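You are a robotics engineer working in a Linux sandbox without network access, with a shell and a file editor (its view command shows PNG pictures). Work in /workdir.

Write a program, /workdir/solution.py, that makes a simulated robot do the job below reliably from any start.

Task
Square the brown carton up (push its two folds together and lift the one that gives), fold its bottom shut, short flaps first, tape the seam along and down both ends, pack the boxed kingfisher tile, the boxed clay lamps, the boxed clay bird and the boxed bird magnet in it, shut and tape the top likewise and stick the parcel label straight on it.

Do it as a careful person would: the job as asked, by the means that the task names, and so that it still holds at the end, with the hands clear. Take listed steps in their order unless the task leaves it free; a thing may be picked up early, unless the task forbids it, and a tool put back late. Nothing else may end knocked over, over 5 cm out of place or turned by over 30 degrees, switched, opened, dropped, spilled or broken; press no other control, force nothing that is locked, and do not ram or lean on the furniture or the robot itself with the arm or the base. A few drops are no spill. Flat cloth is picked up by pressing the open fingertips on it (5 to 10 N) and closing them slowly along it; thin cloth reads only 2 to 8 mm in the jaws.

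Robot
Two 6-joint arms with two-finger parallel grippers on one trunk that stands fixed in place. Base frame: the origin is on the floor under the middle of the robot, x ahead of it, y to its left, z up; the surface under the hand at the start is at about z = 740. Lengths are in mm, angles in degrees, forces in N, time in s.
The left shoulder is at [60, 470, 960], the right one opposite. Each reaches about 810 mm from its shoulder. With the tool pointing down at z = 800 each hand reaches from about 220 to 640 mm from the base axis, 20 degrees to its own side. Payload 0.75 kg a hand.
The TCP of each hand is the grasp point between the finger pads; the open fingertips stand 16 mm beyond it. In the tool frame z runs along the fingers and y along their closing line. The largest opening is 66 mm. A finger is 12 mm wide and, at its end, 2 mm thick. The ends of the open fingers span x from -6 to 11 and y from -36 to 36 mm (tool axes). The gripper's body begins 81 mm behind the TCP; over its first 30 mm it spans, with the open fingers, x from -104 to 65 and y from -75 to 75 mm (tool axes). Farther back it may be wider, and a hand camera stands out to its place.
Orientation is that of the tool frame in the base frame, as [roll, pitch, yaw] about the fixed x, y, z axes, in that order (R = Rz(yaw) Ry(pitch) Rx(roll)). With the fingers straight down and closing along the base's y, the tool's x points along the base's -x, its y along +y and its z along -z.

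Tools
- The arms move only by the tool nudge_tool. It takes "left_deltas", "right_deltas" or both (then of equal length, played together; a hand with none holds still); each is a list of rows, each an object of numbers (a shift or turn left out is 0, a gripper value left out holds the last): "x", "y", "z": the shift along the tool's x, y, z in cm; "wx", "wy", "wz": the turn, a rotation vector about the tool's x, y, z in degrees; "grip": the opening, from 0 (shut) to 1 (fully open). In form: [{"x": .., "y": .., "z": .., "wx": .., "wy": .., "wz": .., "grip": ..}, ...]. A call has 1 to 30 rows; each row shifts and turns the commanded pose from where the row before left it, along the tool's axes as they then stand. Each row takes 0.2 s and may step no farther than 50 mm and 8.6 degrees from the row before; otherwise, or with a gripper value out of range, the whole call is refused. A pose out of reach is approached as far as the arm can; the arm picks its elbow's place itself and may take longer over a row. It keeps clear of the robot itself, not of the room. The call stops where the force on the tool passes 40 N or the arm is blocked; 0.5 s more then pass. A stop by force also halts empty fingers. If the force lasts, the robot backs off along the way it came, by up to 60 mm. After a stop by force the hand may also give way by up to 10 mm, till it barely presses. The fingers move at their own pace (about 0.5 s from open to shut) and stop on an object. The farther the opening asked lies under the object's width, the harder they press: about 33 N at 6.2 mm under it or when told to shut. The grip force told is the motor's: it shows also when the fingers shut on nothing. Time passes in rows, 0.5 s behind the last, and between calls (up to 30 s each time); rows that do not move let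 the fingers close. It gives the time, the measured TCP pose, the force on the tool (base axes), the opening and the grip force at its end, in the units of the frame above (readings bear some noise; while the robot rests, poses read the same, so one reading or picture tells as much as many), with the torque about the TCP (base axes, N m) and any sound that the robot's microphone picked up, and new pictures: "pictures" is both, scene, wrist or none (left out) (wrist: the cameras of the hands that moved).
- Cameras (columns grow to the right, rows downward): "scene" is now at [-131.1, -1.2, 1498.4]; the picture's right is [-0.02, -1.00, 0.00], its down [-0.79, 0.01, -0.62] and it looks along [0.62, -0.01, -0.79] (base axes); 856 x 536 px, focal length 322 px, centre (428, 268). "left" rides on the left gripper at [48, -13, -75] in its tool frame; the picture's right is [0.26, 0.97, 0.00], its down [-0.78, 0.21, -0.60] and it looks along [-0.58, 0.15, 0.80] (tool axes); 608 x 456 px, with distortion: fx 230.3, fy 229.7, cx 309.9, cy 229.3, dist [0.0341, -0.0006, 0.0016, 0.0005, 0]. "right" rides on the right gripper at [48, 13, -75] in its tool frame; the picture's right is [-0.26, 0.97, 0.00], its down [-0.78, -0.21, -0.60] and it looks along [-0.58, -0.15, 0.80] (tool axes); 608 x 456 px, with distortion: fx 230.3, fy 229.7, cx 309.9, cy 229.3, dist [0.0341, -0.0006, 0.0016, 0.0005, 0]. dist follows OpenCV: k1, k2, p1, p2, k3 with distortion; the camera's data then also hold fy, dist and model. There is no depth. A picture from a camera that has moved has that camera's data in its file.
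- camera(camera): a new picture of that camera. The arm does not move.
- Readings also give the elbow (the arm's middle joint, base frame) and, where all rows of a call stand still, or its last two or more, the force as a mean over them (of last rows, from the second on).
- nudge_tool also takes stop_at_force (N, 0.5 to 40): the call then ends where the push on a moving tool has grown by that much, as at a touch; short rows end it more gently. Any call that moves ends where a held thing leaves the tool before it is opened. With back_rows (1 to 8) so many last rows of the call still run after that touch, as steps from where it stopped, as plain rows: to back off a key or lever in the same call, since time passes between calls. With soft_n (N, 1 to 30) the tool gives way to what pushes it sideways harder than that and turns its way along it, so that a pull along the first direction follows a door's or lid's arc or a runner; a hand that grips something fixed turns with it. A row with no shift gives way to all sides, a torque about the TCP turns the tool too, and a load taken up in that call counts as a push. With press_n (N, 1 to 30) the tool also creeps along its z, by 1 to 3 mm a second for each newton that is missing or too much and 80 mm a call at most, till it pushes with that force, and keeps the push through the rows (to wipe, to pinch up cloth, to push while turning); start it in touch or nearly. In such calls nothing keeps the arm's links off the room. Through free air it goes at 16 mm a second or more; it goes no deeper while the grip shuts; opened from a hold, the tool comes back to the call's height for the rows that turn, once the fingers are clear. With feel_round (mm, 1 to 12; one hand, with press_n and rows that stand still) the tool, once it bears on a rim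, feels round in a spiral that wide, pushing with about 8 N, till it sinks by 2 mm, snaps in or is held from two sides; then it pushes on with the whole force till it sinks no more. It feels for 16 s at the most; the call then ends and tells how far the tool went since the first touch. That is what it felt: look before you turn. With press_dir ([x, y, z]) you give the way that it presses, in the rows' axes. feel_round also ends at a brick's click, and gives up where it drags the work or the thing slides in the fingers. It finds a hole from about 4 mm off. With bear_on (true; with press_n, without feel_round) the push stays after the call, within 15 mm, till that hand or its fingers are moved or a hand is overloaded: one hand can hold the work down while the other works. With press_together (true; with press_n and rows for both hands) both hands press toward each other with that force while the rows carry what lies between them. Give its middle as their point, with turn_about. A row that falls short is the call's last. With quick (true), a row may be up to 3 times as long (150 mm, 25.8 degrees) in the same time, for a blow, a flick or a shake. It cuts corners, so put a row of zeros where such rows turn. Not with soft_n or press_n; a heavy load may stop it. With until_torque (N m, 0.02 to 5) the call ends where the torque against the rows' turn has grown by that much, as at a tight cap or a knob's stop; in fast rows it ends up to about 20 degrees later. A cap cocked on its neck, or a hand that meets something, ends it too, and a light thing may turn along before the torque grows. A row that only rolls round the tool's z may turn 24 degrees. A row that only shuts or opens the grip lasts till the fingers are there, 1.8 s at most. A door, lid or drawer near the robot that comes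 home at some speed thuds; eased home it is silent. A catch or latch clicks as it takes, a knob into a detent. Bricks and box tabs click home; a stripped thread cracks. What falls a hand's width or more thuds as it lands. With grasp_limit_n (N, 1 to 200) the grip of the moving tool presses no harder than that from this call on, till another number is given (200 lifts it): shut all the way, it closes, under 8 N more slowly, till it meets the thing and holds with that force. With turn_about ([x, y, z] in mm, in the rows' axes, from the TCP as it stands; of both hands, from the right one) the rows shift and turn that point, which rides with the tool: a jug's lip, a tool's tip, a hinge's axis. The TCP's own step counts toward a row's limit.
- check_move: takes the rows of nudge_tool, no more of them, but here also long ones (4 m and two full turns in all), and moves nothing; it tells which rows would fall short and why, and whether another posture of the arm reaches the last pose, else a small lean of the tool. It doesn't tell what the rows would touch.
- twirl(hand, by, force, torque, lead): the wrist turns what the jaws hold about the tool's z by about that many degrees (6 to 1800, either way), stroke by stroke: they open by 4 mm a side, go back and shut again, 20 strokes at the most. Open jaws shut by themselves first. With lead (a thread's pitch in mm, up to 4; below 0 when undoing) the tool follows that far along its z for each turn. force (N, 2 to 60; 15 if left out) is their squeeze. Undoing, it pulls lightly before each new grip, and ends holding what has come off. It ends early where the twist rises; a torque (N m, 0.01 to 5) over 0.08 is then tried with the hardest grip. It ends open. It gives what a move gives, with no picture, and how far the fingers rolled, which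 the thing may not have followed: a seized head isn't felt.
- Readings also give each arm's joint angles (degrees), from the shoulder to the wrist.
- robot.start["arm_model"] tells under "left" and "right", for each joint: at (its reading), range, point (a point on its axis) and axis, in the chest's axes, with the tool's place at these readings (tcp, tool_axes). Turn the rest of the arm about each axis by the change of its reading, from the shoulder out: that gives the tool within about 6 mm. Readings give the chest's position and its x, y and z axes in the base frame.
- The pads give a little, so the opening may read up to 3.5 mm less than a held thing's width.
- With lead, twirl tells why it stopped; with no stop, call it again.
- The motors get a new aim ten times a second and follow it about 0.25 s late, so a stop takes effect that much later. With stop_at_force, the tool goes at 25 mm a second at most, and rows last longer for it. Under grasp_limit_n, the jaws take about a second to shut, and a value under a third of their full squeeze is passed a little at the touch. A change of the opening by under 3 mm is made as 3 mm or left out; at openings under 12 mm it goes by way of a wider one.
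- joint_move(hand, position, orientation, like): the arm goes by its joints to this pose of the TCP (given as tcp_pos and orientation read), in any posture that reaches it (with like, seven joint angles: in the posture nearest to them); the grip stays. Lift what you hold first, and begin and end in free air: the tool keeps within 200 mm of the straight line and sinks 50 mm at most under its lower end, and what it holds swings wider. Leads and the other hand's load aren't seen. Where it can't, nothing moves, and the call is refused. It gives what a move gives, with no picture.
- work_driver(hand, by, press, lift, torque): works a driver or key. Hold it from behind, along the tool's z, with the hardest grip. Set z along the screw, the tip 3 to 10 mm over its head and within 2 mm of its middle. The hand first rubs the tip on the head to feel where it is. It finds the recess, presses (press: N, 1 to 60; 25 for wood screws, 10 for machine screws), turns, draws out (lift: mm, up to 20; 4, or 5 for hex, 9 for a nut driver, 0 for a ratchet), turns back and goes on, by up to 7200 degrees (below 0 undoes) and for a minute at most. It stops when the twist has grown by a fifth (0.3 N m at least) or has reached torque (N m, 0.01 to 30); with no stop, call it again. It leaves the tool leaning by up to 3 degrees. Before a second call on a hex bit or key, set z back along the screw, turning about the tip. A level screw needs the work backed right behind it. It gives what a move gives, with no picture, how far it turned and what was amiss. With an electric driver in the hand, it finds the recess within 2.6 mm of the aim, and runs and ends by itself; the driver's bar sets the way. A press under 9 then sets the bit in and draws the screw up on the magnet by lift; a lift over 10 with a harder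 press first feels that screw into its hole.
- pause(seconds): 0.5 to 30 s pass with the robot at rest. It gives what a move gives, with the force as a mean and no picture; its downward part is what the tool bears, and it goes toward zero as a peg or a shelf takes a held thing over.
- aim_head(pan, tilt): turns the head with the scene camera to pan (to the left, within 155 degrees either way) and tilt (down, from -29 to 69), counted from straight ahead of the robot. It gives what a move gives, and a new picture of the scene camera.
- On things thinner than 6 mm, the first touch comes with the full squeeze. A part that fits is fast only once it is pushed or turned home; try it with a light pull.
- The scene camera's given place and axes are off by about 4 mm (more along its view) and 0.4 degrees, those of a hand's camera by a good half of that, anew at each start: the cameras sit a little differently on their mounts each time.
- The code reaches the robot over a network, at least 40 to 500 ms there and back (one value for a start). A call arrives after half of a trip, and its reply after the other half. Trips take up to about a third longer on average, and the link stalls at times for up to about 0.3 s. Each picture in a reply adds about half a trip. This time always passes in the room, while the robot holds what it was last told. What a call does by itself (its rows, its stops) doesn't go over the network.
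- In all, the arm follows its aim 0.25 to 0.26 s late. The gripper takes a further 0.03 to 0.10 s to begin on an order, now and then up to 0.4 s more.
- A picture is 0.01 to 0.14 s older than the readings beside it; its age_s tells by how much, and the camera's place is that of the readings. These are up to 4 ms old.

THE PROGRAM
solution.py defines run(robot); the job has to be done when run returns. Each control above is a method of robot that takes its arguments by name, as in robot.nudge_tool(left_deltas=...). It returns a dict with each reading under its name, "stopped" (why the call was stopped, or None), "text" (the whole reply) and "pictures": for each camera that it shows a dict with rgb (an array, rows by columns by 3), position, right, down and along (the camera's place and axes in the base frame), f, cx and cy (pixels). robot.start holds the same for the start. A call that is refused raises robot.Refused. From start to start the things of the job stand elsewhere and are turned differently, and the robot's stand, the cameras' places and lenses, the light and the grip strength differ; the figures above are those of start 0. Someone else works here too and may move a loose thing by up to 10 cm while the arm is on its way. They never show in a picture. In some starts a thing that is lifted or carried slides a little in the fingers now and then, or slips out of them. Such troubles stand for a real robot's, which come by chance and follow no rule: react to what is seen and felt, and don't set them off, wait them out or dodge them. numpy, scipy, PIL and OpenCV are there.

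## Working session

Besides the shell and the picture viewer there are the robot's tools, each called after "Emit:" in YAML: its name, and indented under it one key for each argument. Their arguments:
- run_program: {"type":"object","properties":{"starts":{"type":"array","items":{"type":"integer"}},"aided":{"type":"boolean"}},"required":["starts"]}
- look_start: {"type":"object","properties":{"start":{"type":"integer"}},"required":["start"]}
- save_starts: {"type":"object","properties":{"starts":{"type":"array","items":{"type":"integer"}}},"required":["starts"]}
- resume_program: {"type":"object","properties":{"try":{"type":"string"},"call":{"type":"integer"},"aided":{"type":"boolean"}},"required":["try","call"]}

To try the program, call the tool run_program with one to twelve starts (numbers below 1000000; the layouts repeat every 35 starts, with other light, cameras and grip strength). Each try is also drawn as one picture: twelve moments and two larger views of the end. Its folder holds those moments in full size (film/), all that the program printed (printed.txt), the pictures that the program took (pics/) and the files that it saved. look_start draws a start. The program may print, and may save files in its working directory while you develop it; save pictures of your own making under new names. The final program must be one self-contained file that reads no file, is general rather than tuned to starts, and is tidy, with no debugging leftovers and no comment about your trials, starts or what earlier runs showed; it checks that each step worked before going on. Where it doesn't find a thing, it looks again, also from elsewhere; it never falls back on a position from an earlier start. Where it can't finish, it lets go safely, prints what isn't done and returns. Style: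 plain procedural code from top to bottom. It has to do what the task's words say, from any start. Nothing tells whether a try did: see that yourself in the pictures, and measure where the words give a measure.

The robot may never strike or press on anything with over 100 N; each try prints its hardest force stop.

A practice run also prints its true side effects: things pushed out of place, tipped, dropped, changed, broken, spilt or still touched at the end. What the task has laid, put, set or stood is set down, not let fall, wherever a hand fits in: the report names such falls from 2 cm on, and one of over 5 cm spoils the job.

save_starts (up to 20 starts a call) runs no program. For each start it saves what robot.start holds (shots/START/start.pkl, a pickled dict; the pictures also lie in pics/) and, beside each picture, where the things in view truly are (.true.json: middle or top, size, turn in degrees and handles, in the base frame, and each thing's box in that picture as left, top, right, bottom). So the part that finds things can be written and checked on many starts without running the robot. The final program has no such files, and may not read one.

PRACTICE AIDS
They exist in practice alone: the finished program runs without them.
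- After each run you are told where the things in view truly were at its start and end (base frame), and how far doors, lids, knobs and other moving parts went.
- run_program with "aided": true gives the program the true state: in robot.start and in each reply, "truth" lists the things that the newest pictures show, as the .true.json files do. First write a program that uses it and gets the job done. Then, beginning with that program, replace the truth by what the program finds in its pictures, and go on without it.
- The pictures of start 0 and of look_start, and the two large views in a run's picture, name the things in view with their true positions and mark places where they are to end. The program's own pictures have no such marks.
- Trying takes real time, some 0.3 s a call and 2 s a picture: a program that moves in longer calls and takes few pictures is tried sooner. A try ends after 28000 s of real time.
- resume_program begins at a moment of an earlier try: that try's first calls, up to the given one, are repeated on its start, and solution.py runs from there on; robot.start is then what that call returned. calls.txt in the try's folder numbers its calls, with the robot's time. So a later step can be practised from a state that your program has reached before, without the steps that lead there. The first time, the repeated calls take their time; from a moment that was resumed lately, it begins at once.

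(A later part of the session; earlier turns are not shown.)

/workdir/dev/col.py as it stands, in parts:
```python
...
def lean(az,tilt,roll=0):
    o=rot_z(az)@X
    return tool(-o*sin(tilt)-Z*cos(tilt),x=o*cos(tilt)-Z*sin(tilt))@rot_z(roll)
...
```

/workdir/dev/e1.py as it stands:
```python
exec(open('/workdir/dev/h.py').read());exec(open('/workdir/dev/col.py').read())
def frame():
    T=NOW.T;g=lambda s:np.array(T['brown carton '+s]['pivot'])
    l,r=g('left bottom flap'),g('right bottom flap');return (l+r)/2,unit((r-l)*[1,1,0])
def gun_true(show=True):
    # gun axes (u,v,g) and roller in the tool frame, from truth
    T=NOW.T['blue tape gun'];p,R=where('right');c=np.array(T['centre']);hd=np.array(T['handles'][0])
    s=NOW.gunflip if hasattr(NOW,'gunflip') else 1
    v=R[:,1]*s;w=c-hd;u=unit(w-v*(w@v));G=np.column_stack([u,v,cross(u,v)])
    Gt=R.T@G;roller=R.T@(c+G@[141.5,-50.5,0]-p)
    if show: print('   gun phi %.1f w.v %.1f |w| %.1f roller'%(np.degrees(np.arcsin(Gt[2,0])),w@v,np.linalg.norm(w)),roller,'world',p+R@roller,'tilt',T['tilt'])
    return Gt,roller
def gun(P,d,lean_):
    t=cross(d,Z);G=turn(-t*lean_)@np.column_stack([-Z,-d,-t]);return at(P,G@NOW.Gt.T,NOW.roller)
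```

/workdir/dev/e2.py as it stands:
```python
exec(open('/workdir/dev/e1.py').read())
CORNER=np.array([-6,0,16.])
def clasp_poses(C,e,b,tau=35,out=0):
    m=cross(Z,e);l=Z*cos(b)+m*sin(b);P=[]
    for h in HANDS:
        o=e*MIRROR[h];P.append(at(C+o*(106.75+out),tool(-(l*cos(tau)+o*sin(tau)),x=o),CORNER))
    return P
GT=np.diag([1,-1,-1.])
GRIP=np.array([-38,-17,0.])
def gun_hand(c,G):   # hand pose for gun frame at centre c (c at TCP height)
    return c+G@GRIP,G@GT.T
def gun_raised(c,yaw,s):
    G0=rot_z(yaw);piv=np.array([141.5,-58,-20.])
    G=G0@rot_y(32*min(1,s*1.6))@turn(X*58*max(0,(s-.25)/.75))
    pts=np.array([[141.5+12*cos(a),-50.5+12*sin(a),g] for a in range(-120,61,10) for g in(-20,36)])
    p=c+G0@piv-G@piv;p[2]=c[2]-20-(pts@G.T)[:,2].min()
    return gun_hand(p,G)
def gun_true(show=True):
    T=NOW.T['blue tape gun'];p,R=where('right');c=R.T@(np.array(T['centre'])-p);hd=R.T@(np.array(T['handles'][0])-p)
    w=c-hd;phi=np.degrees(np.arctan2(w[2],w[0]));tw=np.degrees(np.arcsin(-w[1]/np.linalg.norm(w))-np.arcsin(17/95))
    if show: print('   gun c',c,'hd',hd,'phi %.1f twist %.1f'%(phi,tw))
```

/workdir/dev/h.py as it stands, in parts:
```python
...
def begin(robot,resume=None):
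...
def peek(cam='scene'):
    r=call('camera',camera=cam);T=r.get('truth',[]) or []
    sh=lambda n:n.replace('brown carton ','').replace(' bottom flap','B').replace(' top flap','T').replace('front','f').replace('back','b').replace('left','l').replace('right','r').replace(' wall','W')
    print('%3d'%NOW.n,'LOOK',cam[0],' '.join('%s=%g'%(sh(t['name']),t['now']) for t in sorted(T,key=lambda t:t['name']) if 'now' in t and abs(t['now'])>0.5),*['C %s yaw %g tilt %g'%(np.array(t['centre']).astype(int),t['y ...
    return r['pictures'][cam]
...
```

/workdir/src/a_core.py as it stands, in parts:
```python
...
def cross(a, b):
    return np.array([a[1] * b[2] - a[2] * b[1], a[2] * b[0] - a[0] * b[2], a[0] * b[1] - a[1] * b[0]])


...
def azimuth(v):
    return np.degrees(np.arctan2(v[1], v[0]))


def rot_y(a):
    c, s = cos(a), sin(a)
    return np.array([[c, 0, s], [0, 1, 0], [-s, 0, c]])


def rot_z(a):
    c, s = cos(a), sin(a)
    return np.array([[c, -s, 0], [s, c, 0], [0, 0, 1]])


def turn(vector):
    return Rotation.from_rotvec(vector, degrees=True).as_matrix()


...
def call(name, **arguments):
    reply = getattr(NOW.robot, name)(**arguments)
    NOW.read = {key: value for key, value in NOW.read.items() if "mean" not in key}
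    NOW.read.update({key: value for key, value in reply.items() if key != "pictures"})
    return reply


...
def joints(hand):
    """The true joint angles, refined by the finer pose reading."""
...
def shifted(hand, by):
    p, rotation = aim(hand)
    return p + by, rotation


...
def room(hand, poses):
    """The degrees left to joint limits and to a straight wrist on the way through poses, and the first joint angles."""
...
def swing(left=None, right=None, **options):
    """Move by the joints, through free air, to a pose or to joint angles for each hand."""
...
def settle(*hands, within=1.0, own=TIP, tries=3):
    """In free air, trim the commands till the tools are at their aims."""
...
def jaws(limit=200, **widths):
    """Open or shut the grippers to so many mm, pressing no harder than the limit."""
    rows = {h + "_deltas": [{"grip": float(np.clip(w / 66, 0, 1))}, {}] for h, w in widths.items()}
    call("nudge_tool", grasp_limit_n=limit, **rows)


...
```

View /workdir/tmp/a.png

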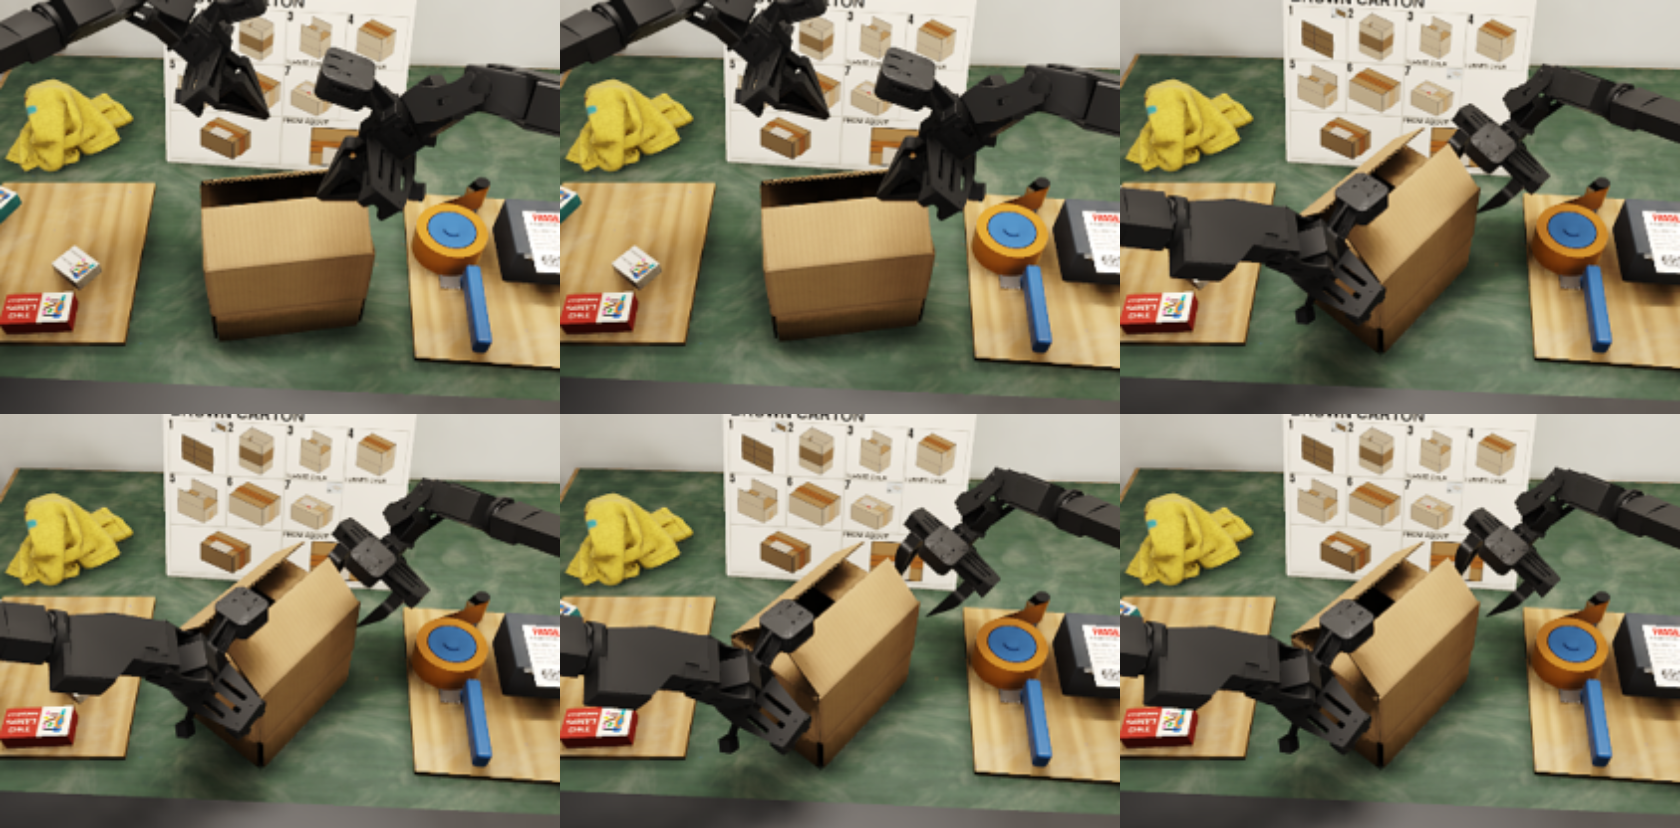

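```bash
cd /workdir
cat >> dev/e2.py <<'EOF'
def gun_raised(c,yaw,s,slide=0,twist=10,pitch=52):
    G0=rot_z(yaw);piv=np.array([152,-50.5,-20.])
    G=rot_z(yaw-twist*s)@rot_y(pitch*s)
    return gun_hand(c+G0@(piv-X*slide*s*s)-G@piv,G)
def centre():
    T=NOW.T;g=lambda s:np.array(T['brown carton'+s]['centre']);return (g('')+g(' back wall'))/2
EOF
cat > solution.py <<'EOF'
exec(open('/workdir/dev/e2.py').read())
def run(robot):
    begin(robot,('044_start1',136))
    C,e=frame();C=C-Z*43
    a0=azimuth(e);goal=np.array([380,10,C[2]])
    E=lambda s:rot_z(a0+(-38-a0)*s)@X
    def route(i,b):
        f=lambda C,e,out=0:clasp_poses(C,e,b,24,out)[i]
        return [f(C+Z*70,e,50),f(C,e,25),f(C,e)]+[f(C+(goal-C)*s+Z*4*(s<1),E(s)) for s in np.linspace(0,1,7)[1:]]+[f(goal,E(1),25),f(goal+Z*60,E(1),35)]
    L,R=route(0,0),route(1,-20)
    peek();print(centre())
    for k in range(3,9):
        ee=E((k-2)/6);go(L[k],R[k],speed=80,spin=25,push={'left':ee*7,'right':-ee*7});peek();print(centre())
    go(L[9],R[9],push={'left':0*Z,'right':0*Z},speed=60);peek()
    go(L[10],R[10])
    ck('yawed')
    C,e=frame();C=C+4*Z;NOW.C,NOW.e=C,e;d=-e
    c=np.array([427,-245,772.]);g,R=gun_hand(c,rot_z(-2))
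    RL=lean(azimuth(d),35,0);L=C+d*55
    ARM['right'].push_at=np.zeros(3);ARM['left'].push_at=TIP
    go(shifted('left',Z*80),shifted('right',-Y*100+Z*30))
    swing(at(L+Z*85,RL,TIP),(g+Z*110,R),grip={'right':42})
    go(at(L+Z*55,RL,TIP),(g+Z*55,R))
    go(at(L+Z*25,RL,TIP),(g,R),speed=40)
    go(at(L+Z*4,RL,TIP),speed=30,push={'left':-Z*12});peek()
    settle('right',own=np.zeros(3),within=1.5)
    jaws(right=0);peek('right');gun_true()
    ck('gripped')
    ARM['right'].load=2.5;ARM['right'].load_at=np.zeros(3)
    for part in ((.1,.2,.3,.4,.5),(.6,.7,.8,.9,1)):
        go(right=[gun_raised(c,-2,s,40) for s in part],speed=80,spin=25);peek();gun_true();print(joints('right'))
    ARM['right'].load=3.8;ARM['right'].load_at=np.array([68,-10,-9.])
    go(right=shifted('right',Z*90-X*30),speed=80);peek();gun_true();peek('right')
    ck('gun')
EOF
```

```text
(no output)
```

Emit:
resume_program:
  try: "runs/044_start1"
  call: 136
  aided: true

```text
start 1: the program crashed; ended at 289 s after 29 calls; force stops 0; side effects: sh gun is still touched; sh carton back bottom is still touched; sh carton front bottom is still touched; picture: runs/045_start1/film.png
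truly, at the start (base frame, mm): brown carton middle [426.0, 110.0, 742.0], turned -88.0 degrees; boxed kingfisher tile middle [507.0, 516.0, 765.0], turned 157.0 degrees; brown carton inside top [382.0, 109.0, 818.0], turned -88.0 degrees; boxed clay lamps middle [310.0, 370.0, 767.0], turned 96.0 degrees; boxed clay bird middle [347.0, 485.0, 770.0], turned -3.0 degrees; boxed bird magnet middle [396.0, 339.0, 763.0], turned 55.0 degrees; parcel label middle [429.0, -378.0, 827.0], turned -92.0 degrees; brown carton back bottom flap middle [343.0, -43.0, 751.0], turned to 0.0 degrees (shut 90.0, open 0.0); brown carton back wall middle [432.0, -40.0, 751.0], turned to 178.0 degrees (shut 90.0, open 0.0); brown carton front bottom flap middle [338.0, 107.0, 742.0], turned to 0.0 degrees (shut 90.0, open 0.0); brown carton left bottom flap middle [340.0, 137.0, 748.0], turned to 0.0 degrees (shut 90.0, open 0.0); brown carton left wall middle [425.0, 140.0, 748.0], turned to 2.0 degrees (shut 90.0, open 0.0); brown carton back top flap middle [521.0, -36.0, 751.0], turned to 0.0 degrees (shut 90.0, open 0.0); brown carton front top flap middle [515.0, 114.0, 742.0], turned to 0.0 degrees (shut 90.0, open 0.0); brown carton left top flap middle [510.0, 144.0, 748.0], turned to 0.0 degrees (shut 90.0, open 0.0); order ware board middle [430.0, 384.0, 746.0], turned -88.0 degrees
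truly, at the end (base frame, mm): brown carton middle [357.0, -13.0, 866.0], turned -37.0 degrees; boxed kingfisher tile middle [507.0, 516.0, 765.0], turned 157.0 degrees; brown carton inside top [403.0, 48.0, 911.0], turned -37.0 degrees; boxed clay lamps middle [310.0, 370.0, 767.0], turned 96.0 degrees; boxed clay bird middle [347.0, 486.0, 770.0], turned -3.0 degrees; boxed bird magnet middle [396.0, 339.0, 763.0], turned 55.0 degrees; parcel label middle [429.0, -378.0, 827.0], turned -92.0 degrees; brown carton left bottom flap middle [349.0, 88.0, 913.0], turned to 90.0 degrees (shut 90.0, open 0.0); blue tape gun middle [476.0, -236.0, 885.0], turned -13.0 degrees; brown carton front bottom flap middle [380.0, 17.0, 917.0], turned to 90.3 degrees (shut 90.0, open 0.0); brown carton back bottom flap middle [429.0, 77.0, 917.0], turned to 90.3 degrees (shut 90.0, open 0.0); brown carton left wall middle [320.0, 112.0, 866.0], turned to 88.6 degrees (shut 90.0, open 0.0); brown carton back wall middle [452.0, 107.0, 866.0], turned to 91.4 degrees (shut 90.0, open 0.0); brown carton right bottom flap middle [460.0, 6.0, 913.0], turned to 90.0 degrees (shut 90.0, open 0.0); brown carton left top flap middle [320.0, 112.0, 782.0], turned to -0.0 degrees (shut 90.0, open 0.0); packing ware board middle [427.0, -312.0, 746.0], turned -92.0 degrees
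truly, parts that move: brown carton back bottom flap turns from 90 (shut) to 0 (open) degrees: 0 at the start, 0 to 90.3 on the way, 90.3 at the end; brown carton back wall turns from 90 (shut) to 0 (open) degrees: 178 at the start, 91.2 to 178 on the way, 91.4 at the end; brown carton front bottom flap turns from 90 (shut) to 0 (open) degrees: 0 at the start, 0 to 90.3 on the way, 90.3 at the end; brown carton left bottom flap turns from 90 (shut) to 0 (open) degrees: 0 at the start, 0 to 90 on the way, 90 at the end; brown carton left wall turns from 90 (shut) to 0 (open) degrees: 2 at the start, 2 to 88.8 on the way, 88.6 at the end; brown carton back top flap turns from 90 (shut) to 0 (open) degrees: 0 at the start, -0.8 to 0 on the way, -0.7 at the end; brown carton front top flap turns from 90 (shut) to 0 (open) degrees: 0 at the start, 0 to 2 on the way, 1.1 at the end; brown carton left top flap turns from 90 (shut) to 0 (open) degrees: 0 at the start, 0 to 0 on the way, -0 at the end
s bB=46.3 bT=-0.7 bW=91.3 fB=47.7 fT=1.1 lB=87.8 lW=88.7 rB=87.7 rW=88.7 C [356 -14 866] yaw -37 tilt 90
152 l tip [266.8  98.2 930.5] miss [-1.5  0.9  0.5] F [ 0.1  0.4 -2.8] g 65.8 | r tip [492.3 -77.4 927.9] miss [ 0.6 -0.2 -2.1] F [ 0.4  0.4 -2.6] g 65.8
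== CK 152 yawed t 269.9
153 l tip [ 262.4  100.5 1006.2] miss [-1.6 -0.2 -1.3] F [-0.   0.1 -3.1] g 65.8 | r tip [ 497.3 -189.5  970.6] miss [-1.3 -1.6 -0.8] F [ 5.4  2.  -0.3] g 65.8
154 l tip [ 359.1   81.  1001.7] miss [-1.2  1.5 -0.3] F [-2.9  4.1 -1.2] g 65.8 | r tip [ 387.7 -260.9  880.9] miss [-0.7 -0.3 -1.1] F [ 4.3  2.3 -1. ] g 41.8
155 l tip [359.9  80.2 973.4] miss [-0.5  0.8  1.4] F [ 0.8 -1.4  2.4] g 65.8 | r tip [ 389.  -259.9  826.7] miss [ 0.6  0.8 -0.3] F [0.4 0.2 1.5] g 41.8
156 l tip [360.5  79.1 948.1] miss [ 0.2 -0.3  6.1] F [-0.6 -0.7  7.2] g 66.0 | r tip [ 387.1 -261.   771.3] miss [-1.3 -0.3 -0.7] F [0.7 0.2 1.9] g 41.8
157 l tip [360.6  79.2 923.7] miss [ 0.3 -0.2  2.7] F [ 1.9 -2.5 12.2] g 64.9
158 LOOK s bB=89.7 bW=91.4 fB=89.7 lB=89.7 lW=88.6 rB=89.7 C [356 -13 867] yaw -37 tilt 90
159 r tip [ 389.2 -260.6  772.2] miss [0.8 0.1 0.2] F [-4.4 -3.   1.7] g 41.8
160 jaws {'right': (21.8, 32.9)}
161 LOOK r bB=90.1 bW=91.4 fB=90.1 lB=89.8 lW=88.6 rB=89.8 C [357 -13 867] yaw -37 tilt 90
   gun c [ 37.9 -16.9  -9. ] hd [-55.5  -0.2  -8.9] phi -0.1 twist -0.2
== CK 161 gripped t 282.6
162 r tip [ 409.7 -248.4  852.2] miss [-0.7 -1.  -1. ] F [-4.6 -2.1 -2.6] g 21.8
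163 LOOK s bB=90.3 bW=91.4 fB=90.3 lB=90 lW=88.6 rB=90 C [357 -13 866] yaw -37 tilt 90
   gun c [ 36.7 -17.2  -7.7] hd [-56.2   0.7  -8. ] phi 0.2 twist 0.6
[  25.8   34.7   83.2   13.7   84.4 -150.9]
164 r tip [ 445.2 -246.3  911.5] miss [ 0.1 -0.7 -2.5] F [-8.3 -3.  -3.3] g 21.8
165 LOOK s bB=90.3 bW=91.4 fB=90.3 lB=90 lW=88.6 rB=90 C [357 -13 866] yaw -37 tilt 90
   gun c [ 38.  -16.8  -5.6] hd [-55.8   1.2  -7.4] phi 1.1 twist 0.5
[  19.6   53.7   46.8   29.2  123.2 -141.7]
Traceback (most recent call last):
  File "solution.py", line 33, in run
    go(right=shifted('right',Z*90-X*30),speed=80);peek();gun_true();peek('right')
    ~~^^^^^^^^^^^^^^^^^^^^^^^^^^^^^^^^^^^^^^^^^^^
  File "/workdir/src/a_core.py", line 269, in go
    raise Failed("a pose is out of reach")
<run_path>.Failed: a pose is out of reach
```

```bash
cd /workdir && head -24 runs/045_start1/printed.txt | cut -c1-170 | sed 's/LOOK.* C /LOOK /'
```

```text
137 LOOK [309   7 866] yaw -78 tilt 90
[384.5  21.  866. ]
138 l tip [349.7 119.9 875.9] miss [-0.5 -0.6  1.9] F [ 2.7  0.9 -0.8] g 65.8 | r tip [416.9 -80.5 875.2] miss [-0.4  1.7  1.2] F [-2.2 -8.2  0.3] g 65.8
139 LOOK [319  -1 866] yaw -71 tilt 90
[392.  23. 866.]
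140 l tip [337.1 113.3 875. ] miss [-0.7 -0.7  1. ] F [ 2.   0.5 -0.8] g 65.8 | r tip [427.3 -78.1 874.8] miss [-0.9  1.3  0.8] F [-1.8 -7.3  0.5] g 65.8
141 LOOK [326  -8 866] yaw -64 tilt 90
[395.5  24.5 866. ]
142 l tip [325.4 104.7 875.3] miss [-0.6 -1.5  1.3] F [ 1.5 -0.4 -0.7] g 65.8 | r tip [438.  -74.8 874.6] miss [-0.4  0.4  0.6] F [-2.  -7.   0.2] g 65.8
143 LOOK [333 -14 866] yaw -57 tilt 90
[398.5  26.5 866. ]
144 l tip [315.4  96.7 876.7] miss [ 0.4 -0.5  2.7] F [-5.2  7.9 -0.7] g 65.8 | r tip [446.9 -69.3 875. ] miss [-1.1  0.5  1. ] F [-1.3 -6.8 -0.2] g 65.8
145 LOOK [343 -15 866] yaw -51 tilt 90
[403.   32.5 866. ]
146 l tip [304.2  87.  874.7] miss [-0.8  0.1  0.7] F [-6.2  8.5 -0.1] g 65.8 | r tip [455.2 -62.3 874.2] miss [-1.3  1.   0.2] F [-1.4 -7.2 -0.1] g 65.8
147 LOOK [348 -18 866] yaw -44 tilt 90
[402.  36. 866.]
148 l tip [295.3  75.9 870.8] miss [-0.5  0.2  0.8] F [-5.3  8.  -0.2] g 65.8 | r tip [461.9 -54.5 869.4] miss [-2.2  1.3 -0.6] F [-2.3 -6.3  0. ] g 65.8
149 LOOK [357 -15 866] yaw -37 tilt 90
[404.5  45.5 866. ]
150 l tip [275.3  92.1 870. ] miss [-0.9  1.   0. ] F [ 2.2 -4.7 -1.4] g 65.8 | r tip [483.9 -71.8 870.2] miss [ 0.1 -0.7  0.2] F [-5.8 -3.3 -0.1] g 65.8
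151 LOOK [356 -14 866] yaw -37 tilt 90
152 l tip [266.8  98.2 930.5] miss [-1.5  0.9  0.5] F [ 0.1  0.4 -2.8] g 65.8 | r tip [492.3 -77.4 927.9] miss [ 0.6 -0.2 -2.1] F [ 0.4  0.4 -2.6] g 65.8
== CK 152 yawed t 269.9
```

```bash
cd /workdir && cat > solution.py <<'EOF'
exec(open('/workdir/dev/e2.py').read())
def run(robot):
    begin(robot,('044_start1',136))
    C,e=frame();C=C-Z*43
    for tau,F in ((24,7),(24,14),(50,7),(50,14)):
        f=lambda dz,out=0:(clasp_poses(C+Z*dz,e,10,tau,out)[0],clasp_poses(C+Z*dz,e,-5,tau,out)[1])
        VERB[0]=False
        go(*f(0,10),push={'left':0*Z,'right':0*Z},speed=60)
        go(*f(0),speed=40,push={'left':e*F,'right':-e*F});VERB[0]=True
        go(*f(25),speed=40);peek();print(tau,F,centre())
        VERB[0]=False;go(*f(0),speed=40)
EOF
```

```text
(no output)
```

Emit:
resume_program:
  try: "runs/044_start1"
  call: 136
  aided: true

```text
start 1: the program ran to its end; ended at 284 s after 20 calls; force stops 0; side effects: sh carton right is still touched; sh carton left is still touched; picture: runs/046_start1/film.png
truly, at the start (base frame, mm): brown carton middle [426.0, 110.0, 742.0], turned -88.0 degrees; boxed kingfisher tile middle [507.0, 516.0, 765.0], turned 157.0 degrees; brown carton inside top [382.0, 109.0, 818.0], turned -88.0 degrees; boxed clay lamps middle [310.0, 370.0, 767.0], turned 96.0 degrees; boxed clay bird middle [347.0, 485.0, 770.0], turned -3.0 degrees; boxed bird magnet middle [396.0, 339.0, 763.0], turned 55.0 degrees; parcel label middle [429.0, -378.0, 827.0], turned -92.0 degrees; brown carton back bottom flap middle [343.0, -43.0, 751.0], turned to 0.0 degrees (shut 90.0, open 0.0); brown carton back wall middle [432.0, -40.0, 751.0], turned to 178.0 degrees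 (shut 90.0, open 0.0); brown carton front bottom flap middle [338.0, 107.0, 742.0], turned to 0.0 degrees (shut 90.0, open 0.0); brown carton left bottom flap middle [340.0, 137.0, 748.0], turned to 0.0 degrees (shut 90.0, open 0.0); brown carton left wall middle [425.0, 140.0, 748.0], turned to 2.0 degrees (shut 90.0, open 0.0); brown carton back top flap middle [521.0, -36.0, 751.0], turned to 0.0 degrees (shut 90.0, open 0.0); brown carton front top flap middle [515.0, 114.0, 742.0], turned to 0.0 degrees (shut 90.0, open 0.0); brown carton left top flap middle [510.0, 144.0, 748.0], turned to 0.0 degrees (shut 90.0, open 0.0); order ware board middle [430.0, 384.0, 746.0], turned -88.0 degrees
truly, at the end (base frame, mm): brown carton middle [310.0, 7.0, 866.0], turned -77.0 degrees; boxed kingfisher tile middle [507.0, 516.0, 765.0], turned 157.0 degrees; brown carton inside top [385.0, 25.0, 911.0], turned -77.0 degrees; boxed clay lamps middle [310.0, 370.0, 767.0], turned 96.0 degrees; boxed clay bird middle [347.0, 486.0, 770.0], turned -3.0 degrees; boxed bird magnet middle [396.0, 339.0, 763.0], turned 55.0 degrees; parcel label middle [429.0, -378.0, 827.0], turned -92.0 degrees; brown carton left wall middle [361.0, 127.0, 866.0], turned to 88.5 degrees (shut 90.0, open 0.0); brown carton right wall middle [410.0, -81.0, 866.0], turned to 88.5 degrees (shut 90.0, open 0.0); brown carton right bottom flap middle [402.0, -44.0, 915.0], turned to 87.9 degrees (shut 90.0, open 0.0); brown carton left bottom flap middle [369.0, 90.0, 915.0], turned to 88.0 degrees (shut 90.0, open 0.0); brown carton left top flap middle [361.0, 127.0, 782.0], turned to -0.0 degrees (shut 90.0, open 0.0); brown carton right top flap middle [409.0, -81.0, 782.0], turned to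 0.0 degrees (shut 90.0, open 0.0); brown carton front bottom flap middle [338.0, 14.0, 943.0], turned to 47.6 degrees (shut 90.0, open 0.0); brown carton back wall middle [461.0, 38.0, 866.0], turned to 91.5 degrees (shut 90.0, open 0.0); brown carton back bottom flap middle [434.0, 32.0, 944.0], turned to 46.2 degrees (shut 90.0, open 0.0)
truly, parts that move: brown carton back bottom flap turns from 90 (shut) to 0 (open) degrees: 0 at the start, 0 to 46.4 on the way, 46.2 at the end; brown carton back wall turns from 90 (shut) to 0 (open) degrees: 178 at the start, 91.2 to 178 on the way, 91.5 at the end; brown carton front bottom flap turns from 90 (shut) to 0 (open) degrees: 0 at the start, 0 to 47.8 on the way, 47.6 at the end; brown carton left bottom flap turns from 90 (shut) to 0 (open) degrees: 0 at the start, 0 to 88 on the way, 88 at the end; brown carton left wall turns from 90 (shut) to 0 (open) degrees: 2 at the start, 2 to 88.8 on the way, 88.5 at the end; brown carton back top flap turns from 90 (shut) to 0 (open) degrees: 0 at the start, 0 to 0 on the way, 0 at the end; brown carton front top flap turns from 90 (shut) to 0 (open) degrees: 0 at the start, 0 to 1.3 on the way, 1.1 at the end; brown carton left top flap turns from 90 (shut) to 0 (open) degrees: 0 at the start, 0 to 0 on the way, -0 at the end
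139 l tip [360.7 124.7 894.4] miss [-2.4 -0.8 -0.6] F [-2.   7.9 -3.1] g 65.8 | r tip [404.3 -81.8 892.2] miss [-1.6  1.8 -2.8] F [ 1.4 -6.7 -3. ] g 65.8
140 LOOK s bB=46.3 bW=91.2 fB=47.7 fT=1.2 lB=87.8 lW=88.8 rB=87.7 rW=88.8 C [310   7 866] yaw -77 tilt 90
24 7 [385.5  22.5 866. ]
144 l tip [360.1 125.7 893.3] miss [-3.   0.2 -1.7] F [-4.1 16.4 -4. ] g 65.8 | r tip [402.5 -80.6 893.1] miss [-3.4  2.9 -1.9] F [  3.1 -15.   -3.2] g 65.8
145 LOOK s bB=46.2 bW=91.3 fB=47.7 lB=87.8 lW=88.7 rB=87.7 rW=88.7 C [310   8 866] yaw -77 tilt 90
24 14 [385.5  24.  866. ]
149 l tip [359.7 125.5 893.6] miss [-3.4 -0.  -1.4] F [-2.1  7.8 -2.9] g 65.8 | r tip [403.6 -82.4 892.1] miss [-2.3  1.2 -2.9] F [ 1.2 -8.  -3.4] g 65.8
150 LOOK s bB=46.2 bW=91.4 fB=47.7 fT=1.1 lB=87.9 lW=88.7 rB=87.8 rW=88.6 C [311   7 866] yaw -77 tilt 90
50 7 [386.   22.5 866. ]
154 l tip [360.6 126.8 892.8] miss [-2.5  1.2 -2.2] F [-4.5 16.8 -3.4] g 65.8 | r tip [403.2 -80.9 891.9] miss [-2.7  2.6 -3.1] F [  3.1 -15.7  -3. ] g 65.8
155 LOOK s bB=46.2 bW=91.4 fB=47.7 lB=87.9 lW=88.6 rB=87.9 rW=88.6 C [310   8 866] yaw -77 tilt 90
50 14 [385.  24. 866.]
```

```bash
cd /workdir
cat > solution.py <<'EOF'
exec(open('/workdir/dev/e2.py').read())
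def run(robot):
    begin(robot,('044_start1',136))
    C,e=frame();C=C-Z*43;m=cross(Z,e);VERB[0]=False
    go(*clasp_poses(C,e,0,24,30)[:1],clasp_poses(C,e,-20,24,30)[1],push={'left':0*Z,'right':0*Z})
    def P(tau,roll,own,dz,out):
        r=[]
        for h in HANDS:
            o=e*MIRROR[h];s=MIRROR[h]
            r.append(at(C+o*(106.75+out)+Z*dz,lean(azimuth(o),tau,roll*s),np.array(own)*[1,s,1]))
        return r
    for name,w,tau,roll,own,z0 in (('back',0,22,90,(0,2,16),0),('back30',0,40,90,(0,2,16),0),('pad',66,40,90,(0,-33,16),25),('end',0,75,90,(0,2,16),15)):
        go(*[shifted(h,Z*40+e*MIRROR[h]*30) for h in HANDS]);jaws(left=w,right=w)
        try:
            swing(*P(tau,roll,own,z0+20,60));print(joints('left'),joints('right'))
            go(*P(tau,roll,own,z0,12))
        except Failed as x: print(name,x);continue
        for h in HANDS: ARM[h].push_at=np.array(own)*[1,MIRROR[h],1]
        go(*P(tau,roll,own,z0,0),speed=40,push={'left':e*9,'right':-e*9});VERB[0]=True
        go(*P(tau,roll,own,z0+25,0),speed=125,rest=0,pictures='scene');print(name,centre())
        call('pause',seconds=1.5);peek();print(name,centre())
        VERB[0]=False;go(*P(tau,roll,own,z0,0),speed=40)
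        go(*P(tau,roll,own,z0,15),push={'left':0*Z,'right':0*Z},speed=60)
EOF
```

```text
(no output)
```

Emit:
resume_program:
  try: "runs/044_start1"
  call: 136
  aided: true

```text
start 1: the program ran to its end; ended at 320 s after 41 calls; force stops 0; side effects: none; picture: runs/047_start1/film.png
truly, at the start (base frame, mm): brown carton middle [426.0, 110.0, 742.0], turned -88.0 degrees; boxed kingfisher tile middle [507.0, 516.0, 765.0], turned 157.0 degrees; brown carton inside top [382.0, 109.0, 818.0], turned -88.0 degrees; boxed clay lamps middle [310.0, 370.0, 767.0], turned 96.0 degrees; boxed clay bird middle [347.0, 485.0, 770.0], turned -3.0 degrees; boxed bird magnet middle [396.0, 339.0, 763.0], turned 55.0 degrees; parcel label middle [429.0, -378.0, 827.0], turned -92.0 degrees; brown carton back bottom flap middle [343.0, -43.0, 751.0], turned to 0.0 degrees (shut 90.0, open 0.0); brown carton back wall middle [432.0, -40.0, 751.0], turned to 178.0 degrees (shut 90.0, open 0.0); brown carton front bottom flap middle [338.0, 107.0, 742.0], turned to 0.0 degrees (shut 90.0, open 0.0); brown carton left bottom flap middle [340.0, 137.0, 748.0], turned to 0.0 degrees (shut 90.0, open 0.0); brown carton left wall middle [425.0, 140.0, 748.0], turned to 2.0 degrees (shut 90.0, open 0.0); brown carton back top flap middle [521.0, -36.0, 751.0], turned to 0.0 degrees (shut 90.0, open 0.0); brown carton front top flap middle [515.0, 114.0, 742.0], turned to 0.0 degrees (shut 90.0, open 0.0); brown carton left top flap middle [510.0, 144.0, 748.0], turned to 0.0 degrees (shut 90.0, open 0.0); order ware board middle [430.0, 384.0, 746.0], turned -88.0 degrees
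truly, at the end (base frame, mm): brown carton middle [312.0, 8.0, 866.0], turned -79.0 degrees; boxed kingfisher tile middle [507.0, 516.0, 765.0], turned 157.0 degrees; boxed clay lamps middle [310.0, 370.0, 767.0], turned 96.0 degrees; boxed clay bird middle [347.0, 486.0, 770.0], turned -3.0 degrees; boxed bird magnet middle [396.0, 339.0, 763.0], turned 55.0 degrees; parcel label middle [429.0, -378.0, 827.0], turned -92.0 degrees; brown carton left wall middle [367.0, 127.0, 866.0], turned to 89.9 degrees (shut 90.0, open 0.0); brown carton right wall middle [408.0, -82.0, 866.0], turned to 89.9 degrees (shut 90.0, open 0.0); brown carton left bottom flap middle [374.0, 90.0, 916.0], turned to 86.6 degrees (shut 90.0, open 0.0); brown carton right bottom flap middle [401.0, -45.0, 916.0], turned to 86.6 degrees (shut 90.0, open 0.0); brown carton right top flap middle [408.0, -82.0, 782.0], turned to 0.0 degrees (shut 90.0, open 0.0); brown carton left top flap middle [367.0, 127.0, 782.0], turned to -0.0 degrees (shut 90.0, open 0.0); brown carton front bottom flap middle [339.0, 13.0, 944.0], turned to 46.2 degrees (shut 90.0, open 0.0); brown carton back bottom flap middle [436.0, 32.0, 944.0], turned to 45.8 degrees (shut 90.0, open 0.0); brown carton back wall middle [463.0, 38.0, 866.0], turned to 90.1 degrees (shut 90.0, open 0.0); blue tape gun middle [427.0, -245.0, 781.0], turned -2.0 degrees
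truly, parts that move: brown carton back bottom flap turns from 90 (shut) to 0 (open) degrees: 0 at the start, 0 to 46.4 on the way, 45.8 at the end; brown carton back wall turns from 90 (shut) to 0 (open) degrees: 178 at the start, 90 to 178 on the way, 90.1 at the end; brown carton front bottom flap turns from 90 (shut) to 0 (open) degrees: 0 at the start, 0 to 47.8 on the way, 46.2 at the end; brown carton left bottom flap turns from 90 (shut) to 0 (open) degrees: 0 at the start, 0 to 87.8 on the way, 86.6 at the end; brown carton left wall turns from 90 (shut) to 0 (open) degrees: 2 at the start, 2 to 90 on the way, 89.9 at the end; brown carton back top flap turns from 90 (shut) to 0 (open) degrees: 0 at the start, 0 to 0 on the way, 0 at the end; brown carton front top flap turns from 90 (shut) to 0 (open) degrees: 0 at the start, -2 to 1.3 on the way, -0.6 at the end; brown carton left top flap turns from 90 (shut) to 0 (open) degrees: 0 at the start, 0 to 0 on the way, -0 at the end
139 jaws {'left': (0.0, 25.8), 'right': (0.0, 26.2)}
[ 36.8   5.9 117.2  21.6  42.5  34.2] [33.3 23.5 90.5 23.5 59.5 10.8]
143 l tip [360.3 127.4 890.7] miss [-2.8  1.8 -4.3] F [-3.2 12.9 -3.6] g 0.0 | r tip [405.9 -85.9 892.2] miss [-0.1 -2.3 -2.8] F [  2.5 -13.3  -2.4] g 0.0
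back [386.5  21.5 886.5]
145 LOOK s bB=45.9 bW=90.2 fB=47.1 lB=86.8 lW=89.8 rB=86.7 rW=89.8 C [312   6 889] yaw -78 tilt 90
back [387.   21.5 888.5]
149 jaws {'left': (0.0, 25.9), 'right': (0.0, 25.8)}
[ 29.6   3.5 128.5  59.6  34.2  -5.5] [ 26.3  23.7  97.8  47.2  57.5 -11.4]
153 l tip [359.9 126.9 890.2] miss [-3.2  1.3 -4.8] F [-2.8 11.5 -4.1] g 0.0 | r tip [406.9 -83.4 891.4] miss [ 0.9  0.2 -3.6] F [  2.9 -11.1  -4. ] g 0.0
back30 [387.5  23.  886.5]
155 LOOK s bB=45.9 bW=90.1 fB=47.4 lB=86.7 lW=89.9 rB=86.7 rW=89.9 C [312   7 888] yaw -78 tilt 90
back30 [387.5  22.5 888. ]
159 jaws {'left': (65.8, 0.0), 'right': (66.0, 0.1)}
[ 32.9   0.9 121.   47.8  38.3  11.4] [29.7 21.1 92.5 44.4 60.6 -2.3]
163 l tip [362.1 127.4 918.5] miss [-1.   1.9 -1.5] F [-4.2 12.5 -2.7] g 66.0 | r tip [406.3 -84.4 912.3] miss [ 0.4 -0.8 -7.7] F [  2.9 -12.2  -3.4] g 66.0
pad [387.   23.5 885. ]
165 LOOK s bB=45.9 bW=90.1 fB=46.2 lB=86.6 lW=89.9 rB=86.6 rW=89.9 C [312   9 887] yaw -79 tilt 90
pad [387.5  23.5 887. ]
169 jaws {'left': (0.0, 23.3), 'right': (0.0, 25.0)}
[ 18.   15.5 140.1 -68.5 -64.2 113.2] [ 17.   33.3 103.6  83.2  75.2 -45.2]
173 l tip [359.5 127.2 904.5] miss [-3.6  1.6 -5.5] F [-2.2 13.  -3.5] g 0.0 | r tip [405.4 -84.3 904.3] miss [-0.5 -0.7 -5.7] F [  4.7 -12.1  -2.6] g 0.0
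end [386.5  22.5 885.5]
175 LOOK s bB=45.8 bW=90.1 fB=46.2 fT=-1 lB=86.6 lW=89.9 rB=86.6 rW=89.9 C [311   7 887] yaw -79 tilt 90
end [386.5  22.5 887.5]
```

```bash
cd /workdir
cat >> dev/e2.py <<'EOF'
ROLLER=GT@(np.array([141.5,-50.5,9])-GRIP)
def gun(P,d,l):
    t=cross(d,Z);G=turn(-t*l)@np.column_stack([-Z,-d,-t]);return at(P,G@GT.T,ROLLER)
EOF
cat > solution.py <<'EOF'
exec(open('/workdir/dev/e2.py').read())
def run(robot):
    begin(robot,('045_start1',165))
    ARM['right'].load=3.8;ARM['right'].load_at=np.array([68,-10,-9.]);ARM['right'].push_at=ROLLER
    C,e=frame();C=C+4*Z;NOW.C,NOW.e=C,e;d=-e;print(C,e)
    p,R=aim('right')
    go(right=[(p+Z*25-X*15,rot_z(-12)@R),(p+Z*110-X*50-Y*20,rot_z(-25)@R),(p+Z*150-X*50-Y*40,rot_z(-70)@R)],speed=100);peek();gun_true()
    W=C+e*(106.75+12)-Z*50
    q=room('right',[gun(W+e*50+Z*40,d,-50),gun(W,d,-50)]);print(q)
    swing(right=q[1]);peek();gun_true()
    go(right=gun(W+e*10,d,-50));settle('right',own=ROLLER);peek();gun_true();peek('right')
    ck('ready')
    for F in (0,3,6,9):
        go(right=gun(W,d,-50),push={'right':d*F},speed=30,rest=3);peek();gun_true()
EOF
```

```text
(no output)
```

Emit:
resume_program:
  try: "runs/045_start1"
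  call: 165
  aided: true

```text
start 1: the program ran to its end; ended at 313 s after 19 calls; force stops 0; side effects: sh gun is still touched; sh carton back bottom is still touched; sh carton front bottom is still touched; picture: runs/048_start1/film.png
truly, at the start (base frame, mm): brown carton middle [426.0, 110.0, 742.0], turned -88.0 degrees; boxed kingfisher tile middle [507.0, 516.0, 765.0], turned 157.0 degrees; brown carton inside top [382.0, 109.0, 818.0], turned -88.0 degrees; boxed clay lamps middle [310.0, 370.0, 767.0], turned 96.0 degrees; boxed clay bird middle [347.0, 485.0, 770.0], turned -3.0 degrees; boxed bird magnet middle [396.0, 339.0, 763.0], turned 55.0 degrees; parcel label middle [429.0, -378.0, 827.0], turned -92.0 degrees; brown carton back bottom flap middle [343.0, -43.0, 751.0], turned to 0.0 degrees (shut 90.0, open 0.0); brown carton back wall middle [432.0, -40.0, 751.0], turned to 178.0 degrees (shut 90.0, open 0.0); brown carton front bottom flap middle [338.0, 107.0, 742.0], turned to 0.0 degrees (shut 90.0, open 0.0); brown carton left bottom flap middle [340.0, 137.0, 748.0], turned to 0.0 degrees (shut 90.0, open 0.0); brown carton left wall middle [425.0, 140.0, 748.0], turned to 2.0 degrees (shut 90.0, open 0.0); brown carton back top flap middle [521.0, -36.0, 751.0], turned to 0.0 degrees (shut 90.0, open 0.0); brown carton front top flap middle [515.0, 114.0, 742.0], turned to 0.0 degrees (shut 90.0, open 0.0); brown carton left top flap middle [510.0, 144.0, 748.0], turned to 0.0 degrees (shut 90.0, open 0.0); order ware board middle [430.0, 384.0, 746.0], turned -88.0 degrees
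truly, at the end (base frame, mm): brown carton middle [357.0, -13.0, 866.0], turned -37.0 degrees; boxed kingfisher tile middle [507.0, 516.0, 765.0], turned 157.0 degrees; brown carton inside top [403.0, 49.0, 911.0], turned -37.0 degrees; boxed clay lamps middle [310.0, 370.0, 767.0], turned 96.0 degrees; boxed clay bird middle [347.0, 486.0, 770.0], turned -3.0 degrees; boxed bird magnet middle [396.0, 339.0, 763.0], turned 55.0 degrees; parcel label middle [429.0, -378.0, 827.0], turned -92.0 degrees; brown carton left bottom flap middle [349.0, 88.0, 913.0], turned to 90.0 degrees (shut 90.0, open 0.0); brown carton front bottom flap middle [380.0, 18.0, 917.0], turned to 90.3 degrees (shut 90.0, open 0.0); blue tape gun middle [610.0, -68.0, 914.0], turned 95.0 degrees; brown carton back bottom flap middle [429.0, 78.0, 917.0], turned to 90.3 degrees (shut 90.0, open 0.0); brown carton left wall middle [319.0, 112.0, 866.0], turned to 88.5 degrees (shut 90.0, open 0.0); brown carton back wall middle [452.0, 108.0, 866.0], turned to 91.4 degrees (shut 90.0, open 0.0); brown carton right bottom flap middle [460.0, 7.0, 913.0], turned to 90.0 degrees (shut 90.0, open 0.0); brown carton left top flap middle [319.0, 112.0, 782.0], turned to -0.0 degrees (shut 90.0, open 0.0); brown carton right wall middle [490.0, -16.0, 866.0], turned to 88.5 degrees (shut 90.0, open 0.0)
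truly, parts that move: brown carton back bottom flap turns from 90 (shut) to 0 (open) degrees: 0 at the start, 0 to 90.3 on the way, 90.3 at the end; brown carton back wall turns from 90 (shut) to 0 (open) degrees: 178 at the start, 91.2 to 178 on the way, 91.4 at the end; brown carton front bottom flap turns from 90 (shut) to 0 (open) degrees: 0 at the start, 0 to 90.3 on the way, 90.3 at the end; brown carton left bottom flap turns from 90 (shut) to 0 (open) degrees: 0 at the start, 0 to 90 on the way, 90 at the end; brown carton left wall turns from 90 (shut) to 0 (open) degrees: 2 at the start, 2 to 88.8 on the way, 88.5 at the end; brown carton back top flap turns from 90 (shut) to 0 (open) degrees: 0 at the start, 0 to 0 on the way, 0 at the end; brown carton front top flap turns from 90 (shut) to 0 (open) degrees: 0 at the start, 0 to 1.3 on the way, 1.1 at the end; brown carton left top flap turns from 90 (shut) to 0 (open) degrees: 0 at the start, 0 to 0 on the way, -0 at the end
[405.  47. 917.] [ 0.8 -0.6  0. ]
166 r tip [ 376.4 -407.   925.9] miss [-2.  -0.3 -2.2] F [ 5.3  0.4 -3.1] g 21.8
167 LOOK s bB=90.3 bW=91.4 fB=90.3 lB=90 lW=88.6 rB=90 rW=88.6 C [357 -13 866] yaw -37 tilt 90
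   gun c [ 44.6 -14.1  16.9] hd [-31.3   3.3 -36.8] phi 35.3 twist 0.2
(np.float64(26.07997935538528), array([ 18.8,  43.9,  73.6, -55.5, -42.5,  97. ]))
169 r tip [540.2 -58.6 905.2] miss [ 1.2 -3.1 -1.8] F [-5.3 -3.1 -2.4] g 21.8
170 LOOK s bB=90.3 bW=91.4 fB=90.3 lB=90 lW=88.6 rB=90 rW=88.6 C [357 -13 866] yaw -37 tilt 90
   gun c [ 47.  -14.3  11.4] hd [-35.    3.6 -33. ] phi 28.5 twist 0.5
171 r tip [509.5 -33.8 864.7] miss [ 2.3 -2.6 -2.3] F [ 1.2 -0.9 -2.3] g 21.8
172 r tip [508.2 -33.9 864.4] miss [ 0.9 -2.7 -2.6] F [-5.3 -5.5 -1.9] g 21.8
173 r tip [508.6 -33.4 864.8] miss [ 1.3 -2.2 -2.2] F [-4.5 -4.6 -2.2] g 21.8
174 r tip [508.3 -31.3 865.5] miss [ 1.  -0.1 -1.5] F [ 7.8  1.  -7.9] g 21.8
175 LOOK s bB=90.3 bW=91.4 fB=90.3 lB=90 lW=88.6 rB=90 rW=88.6 C [357 -13 866] yaw -37 tilt 90
   gun c [ 47.  -13.9  11. ] hd [-36.    4.2 -32. ] phi 27.4 twist 0.7
176 LOOK r bB=90.3 bW=91.4 fB=90.3 lB=90 lW=88.6 rB=90 rW=88.6 C [357 -13 866] yaw -37 tilt 90
== CK 176 ready t 306.0
177 r tip [505.5 -30.4 864.9] miss [ 6.2 -5.3 -2.1] F [ 9.6 -0.4 -6.7] g 21.8
178 LOOK s bB=90.3 bW=91.4 fB=90.3 lB=90 lW=88.6 rB=90 rW=88.6 C [357 -13 866] yaw -37 tilt 90
   gun c [ 47.1 -14.3  11.4] hd [-35.    4.5 -32.4] phi 28.1 twist 1.2
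179 r tip [499.6 -25.8 864.4] miss [ 0.3 -0.7 -2.6] F [ 9.1 -0.7 -7.2] g 22.0
180 LOOK s bB=90.3 bW=91.4 fB=90.3 lB=90 lW=88.6 rB=90 rW=88.6 C [357 -13 866] yaw -37 tilt 90
   gun c [ 46.9 -15.   12.5] hd [-33.    5.1 -34. ] phi 30.2 twist 2.0
181 r tip [499.  -24.5 865.4] miss [-0.3  0.7 -1.6] F [10.1 -3.8 -6.6] g 22.0
182 LOOK s bB=90.3 bW=91.4 fB=90.3 lB=90 lW=88.6 rB=90 rW=88.6 C [357 -13 866] yaw -37 tilt 90
   gun c [ 46.4 -15.3  12.7] hd [-32.9   5.5 -34.2] phi 30.7 twist 2.4
183 r tip [484.9 -10.7 867.2] miss [-14.4  14.4   0.2] F [ 8.1 -0.6 -6.5] g 22.4
184 LOOK s bB=90.3 bW=91.4 fB=90.3 lB=90 lW=88.5 rB=90 rW=88.5 C [357 -13 866] yaw -37 tilt 90
   gun c [ 45.8 -16.4  18.3] hd [-26.1   8.5 -39.5] phi 38.8 twist 4.8
```

```bash
cd /workdir && FROM=206 GAMMA=0.8 python3 dev/sheet.py 048 scene 4 2.4 380 150 570 340
```

```text
/workdir/runs/048_start1 8
```

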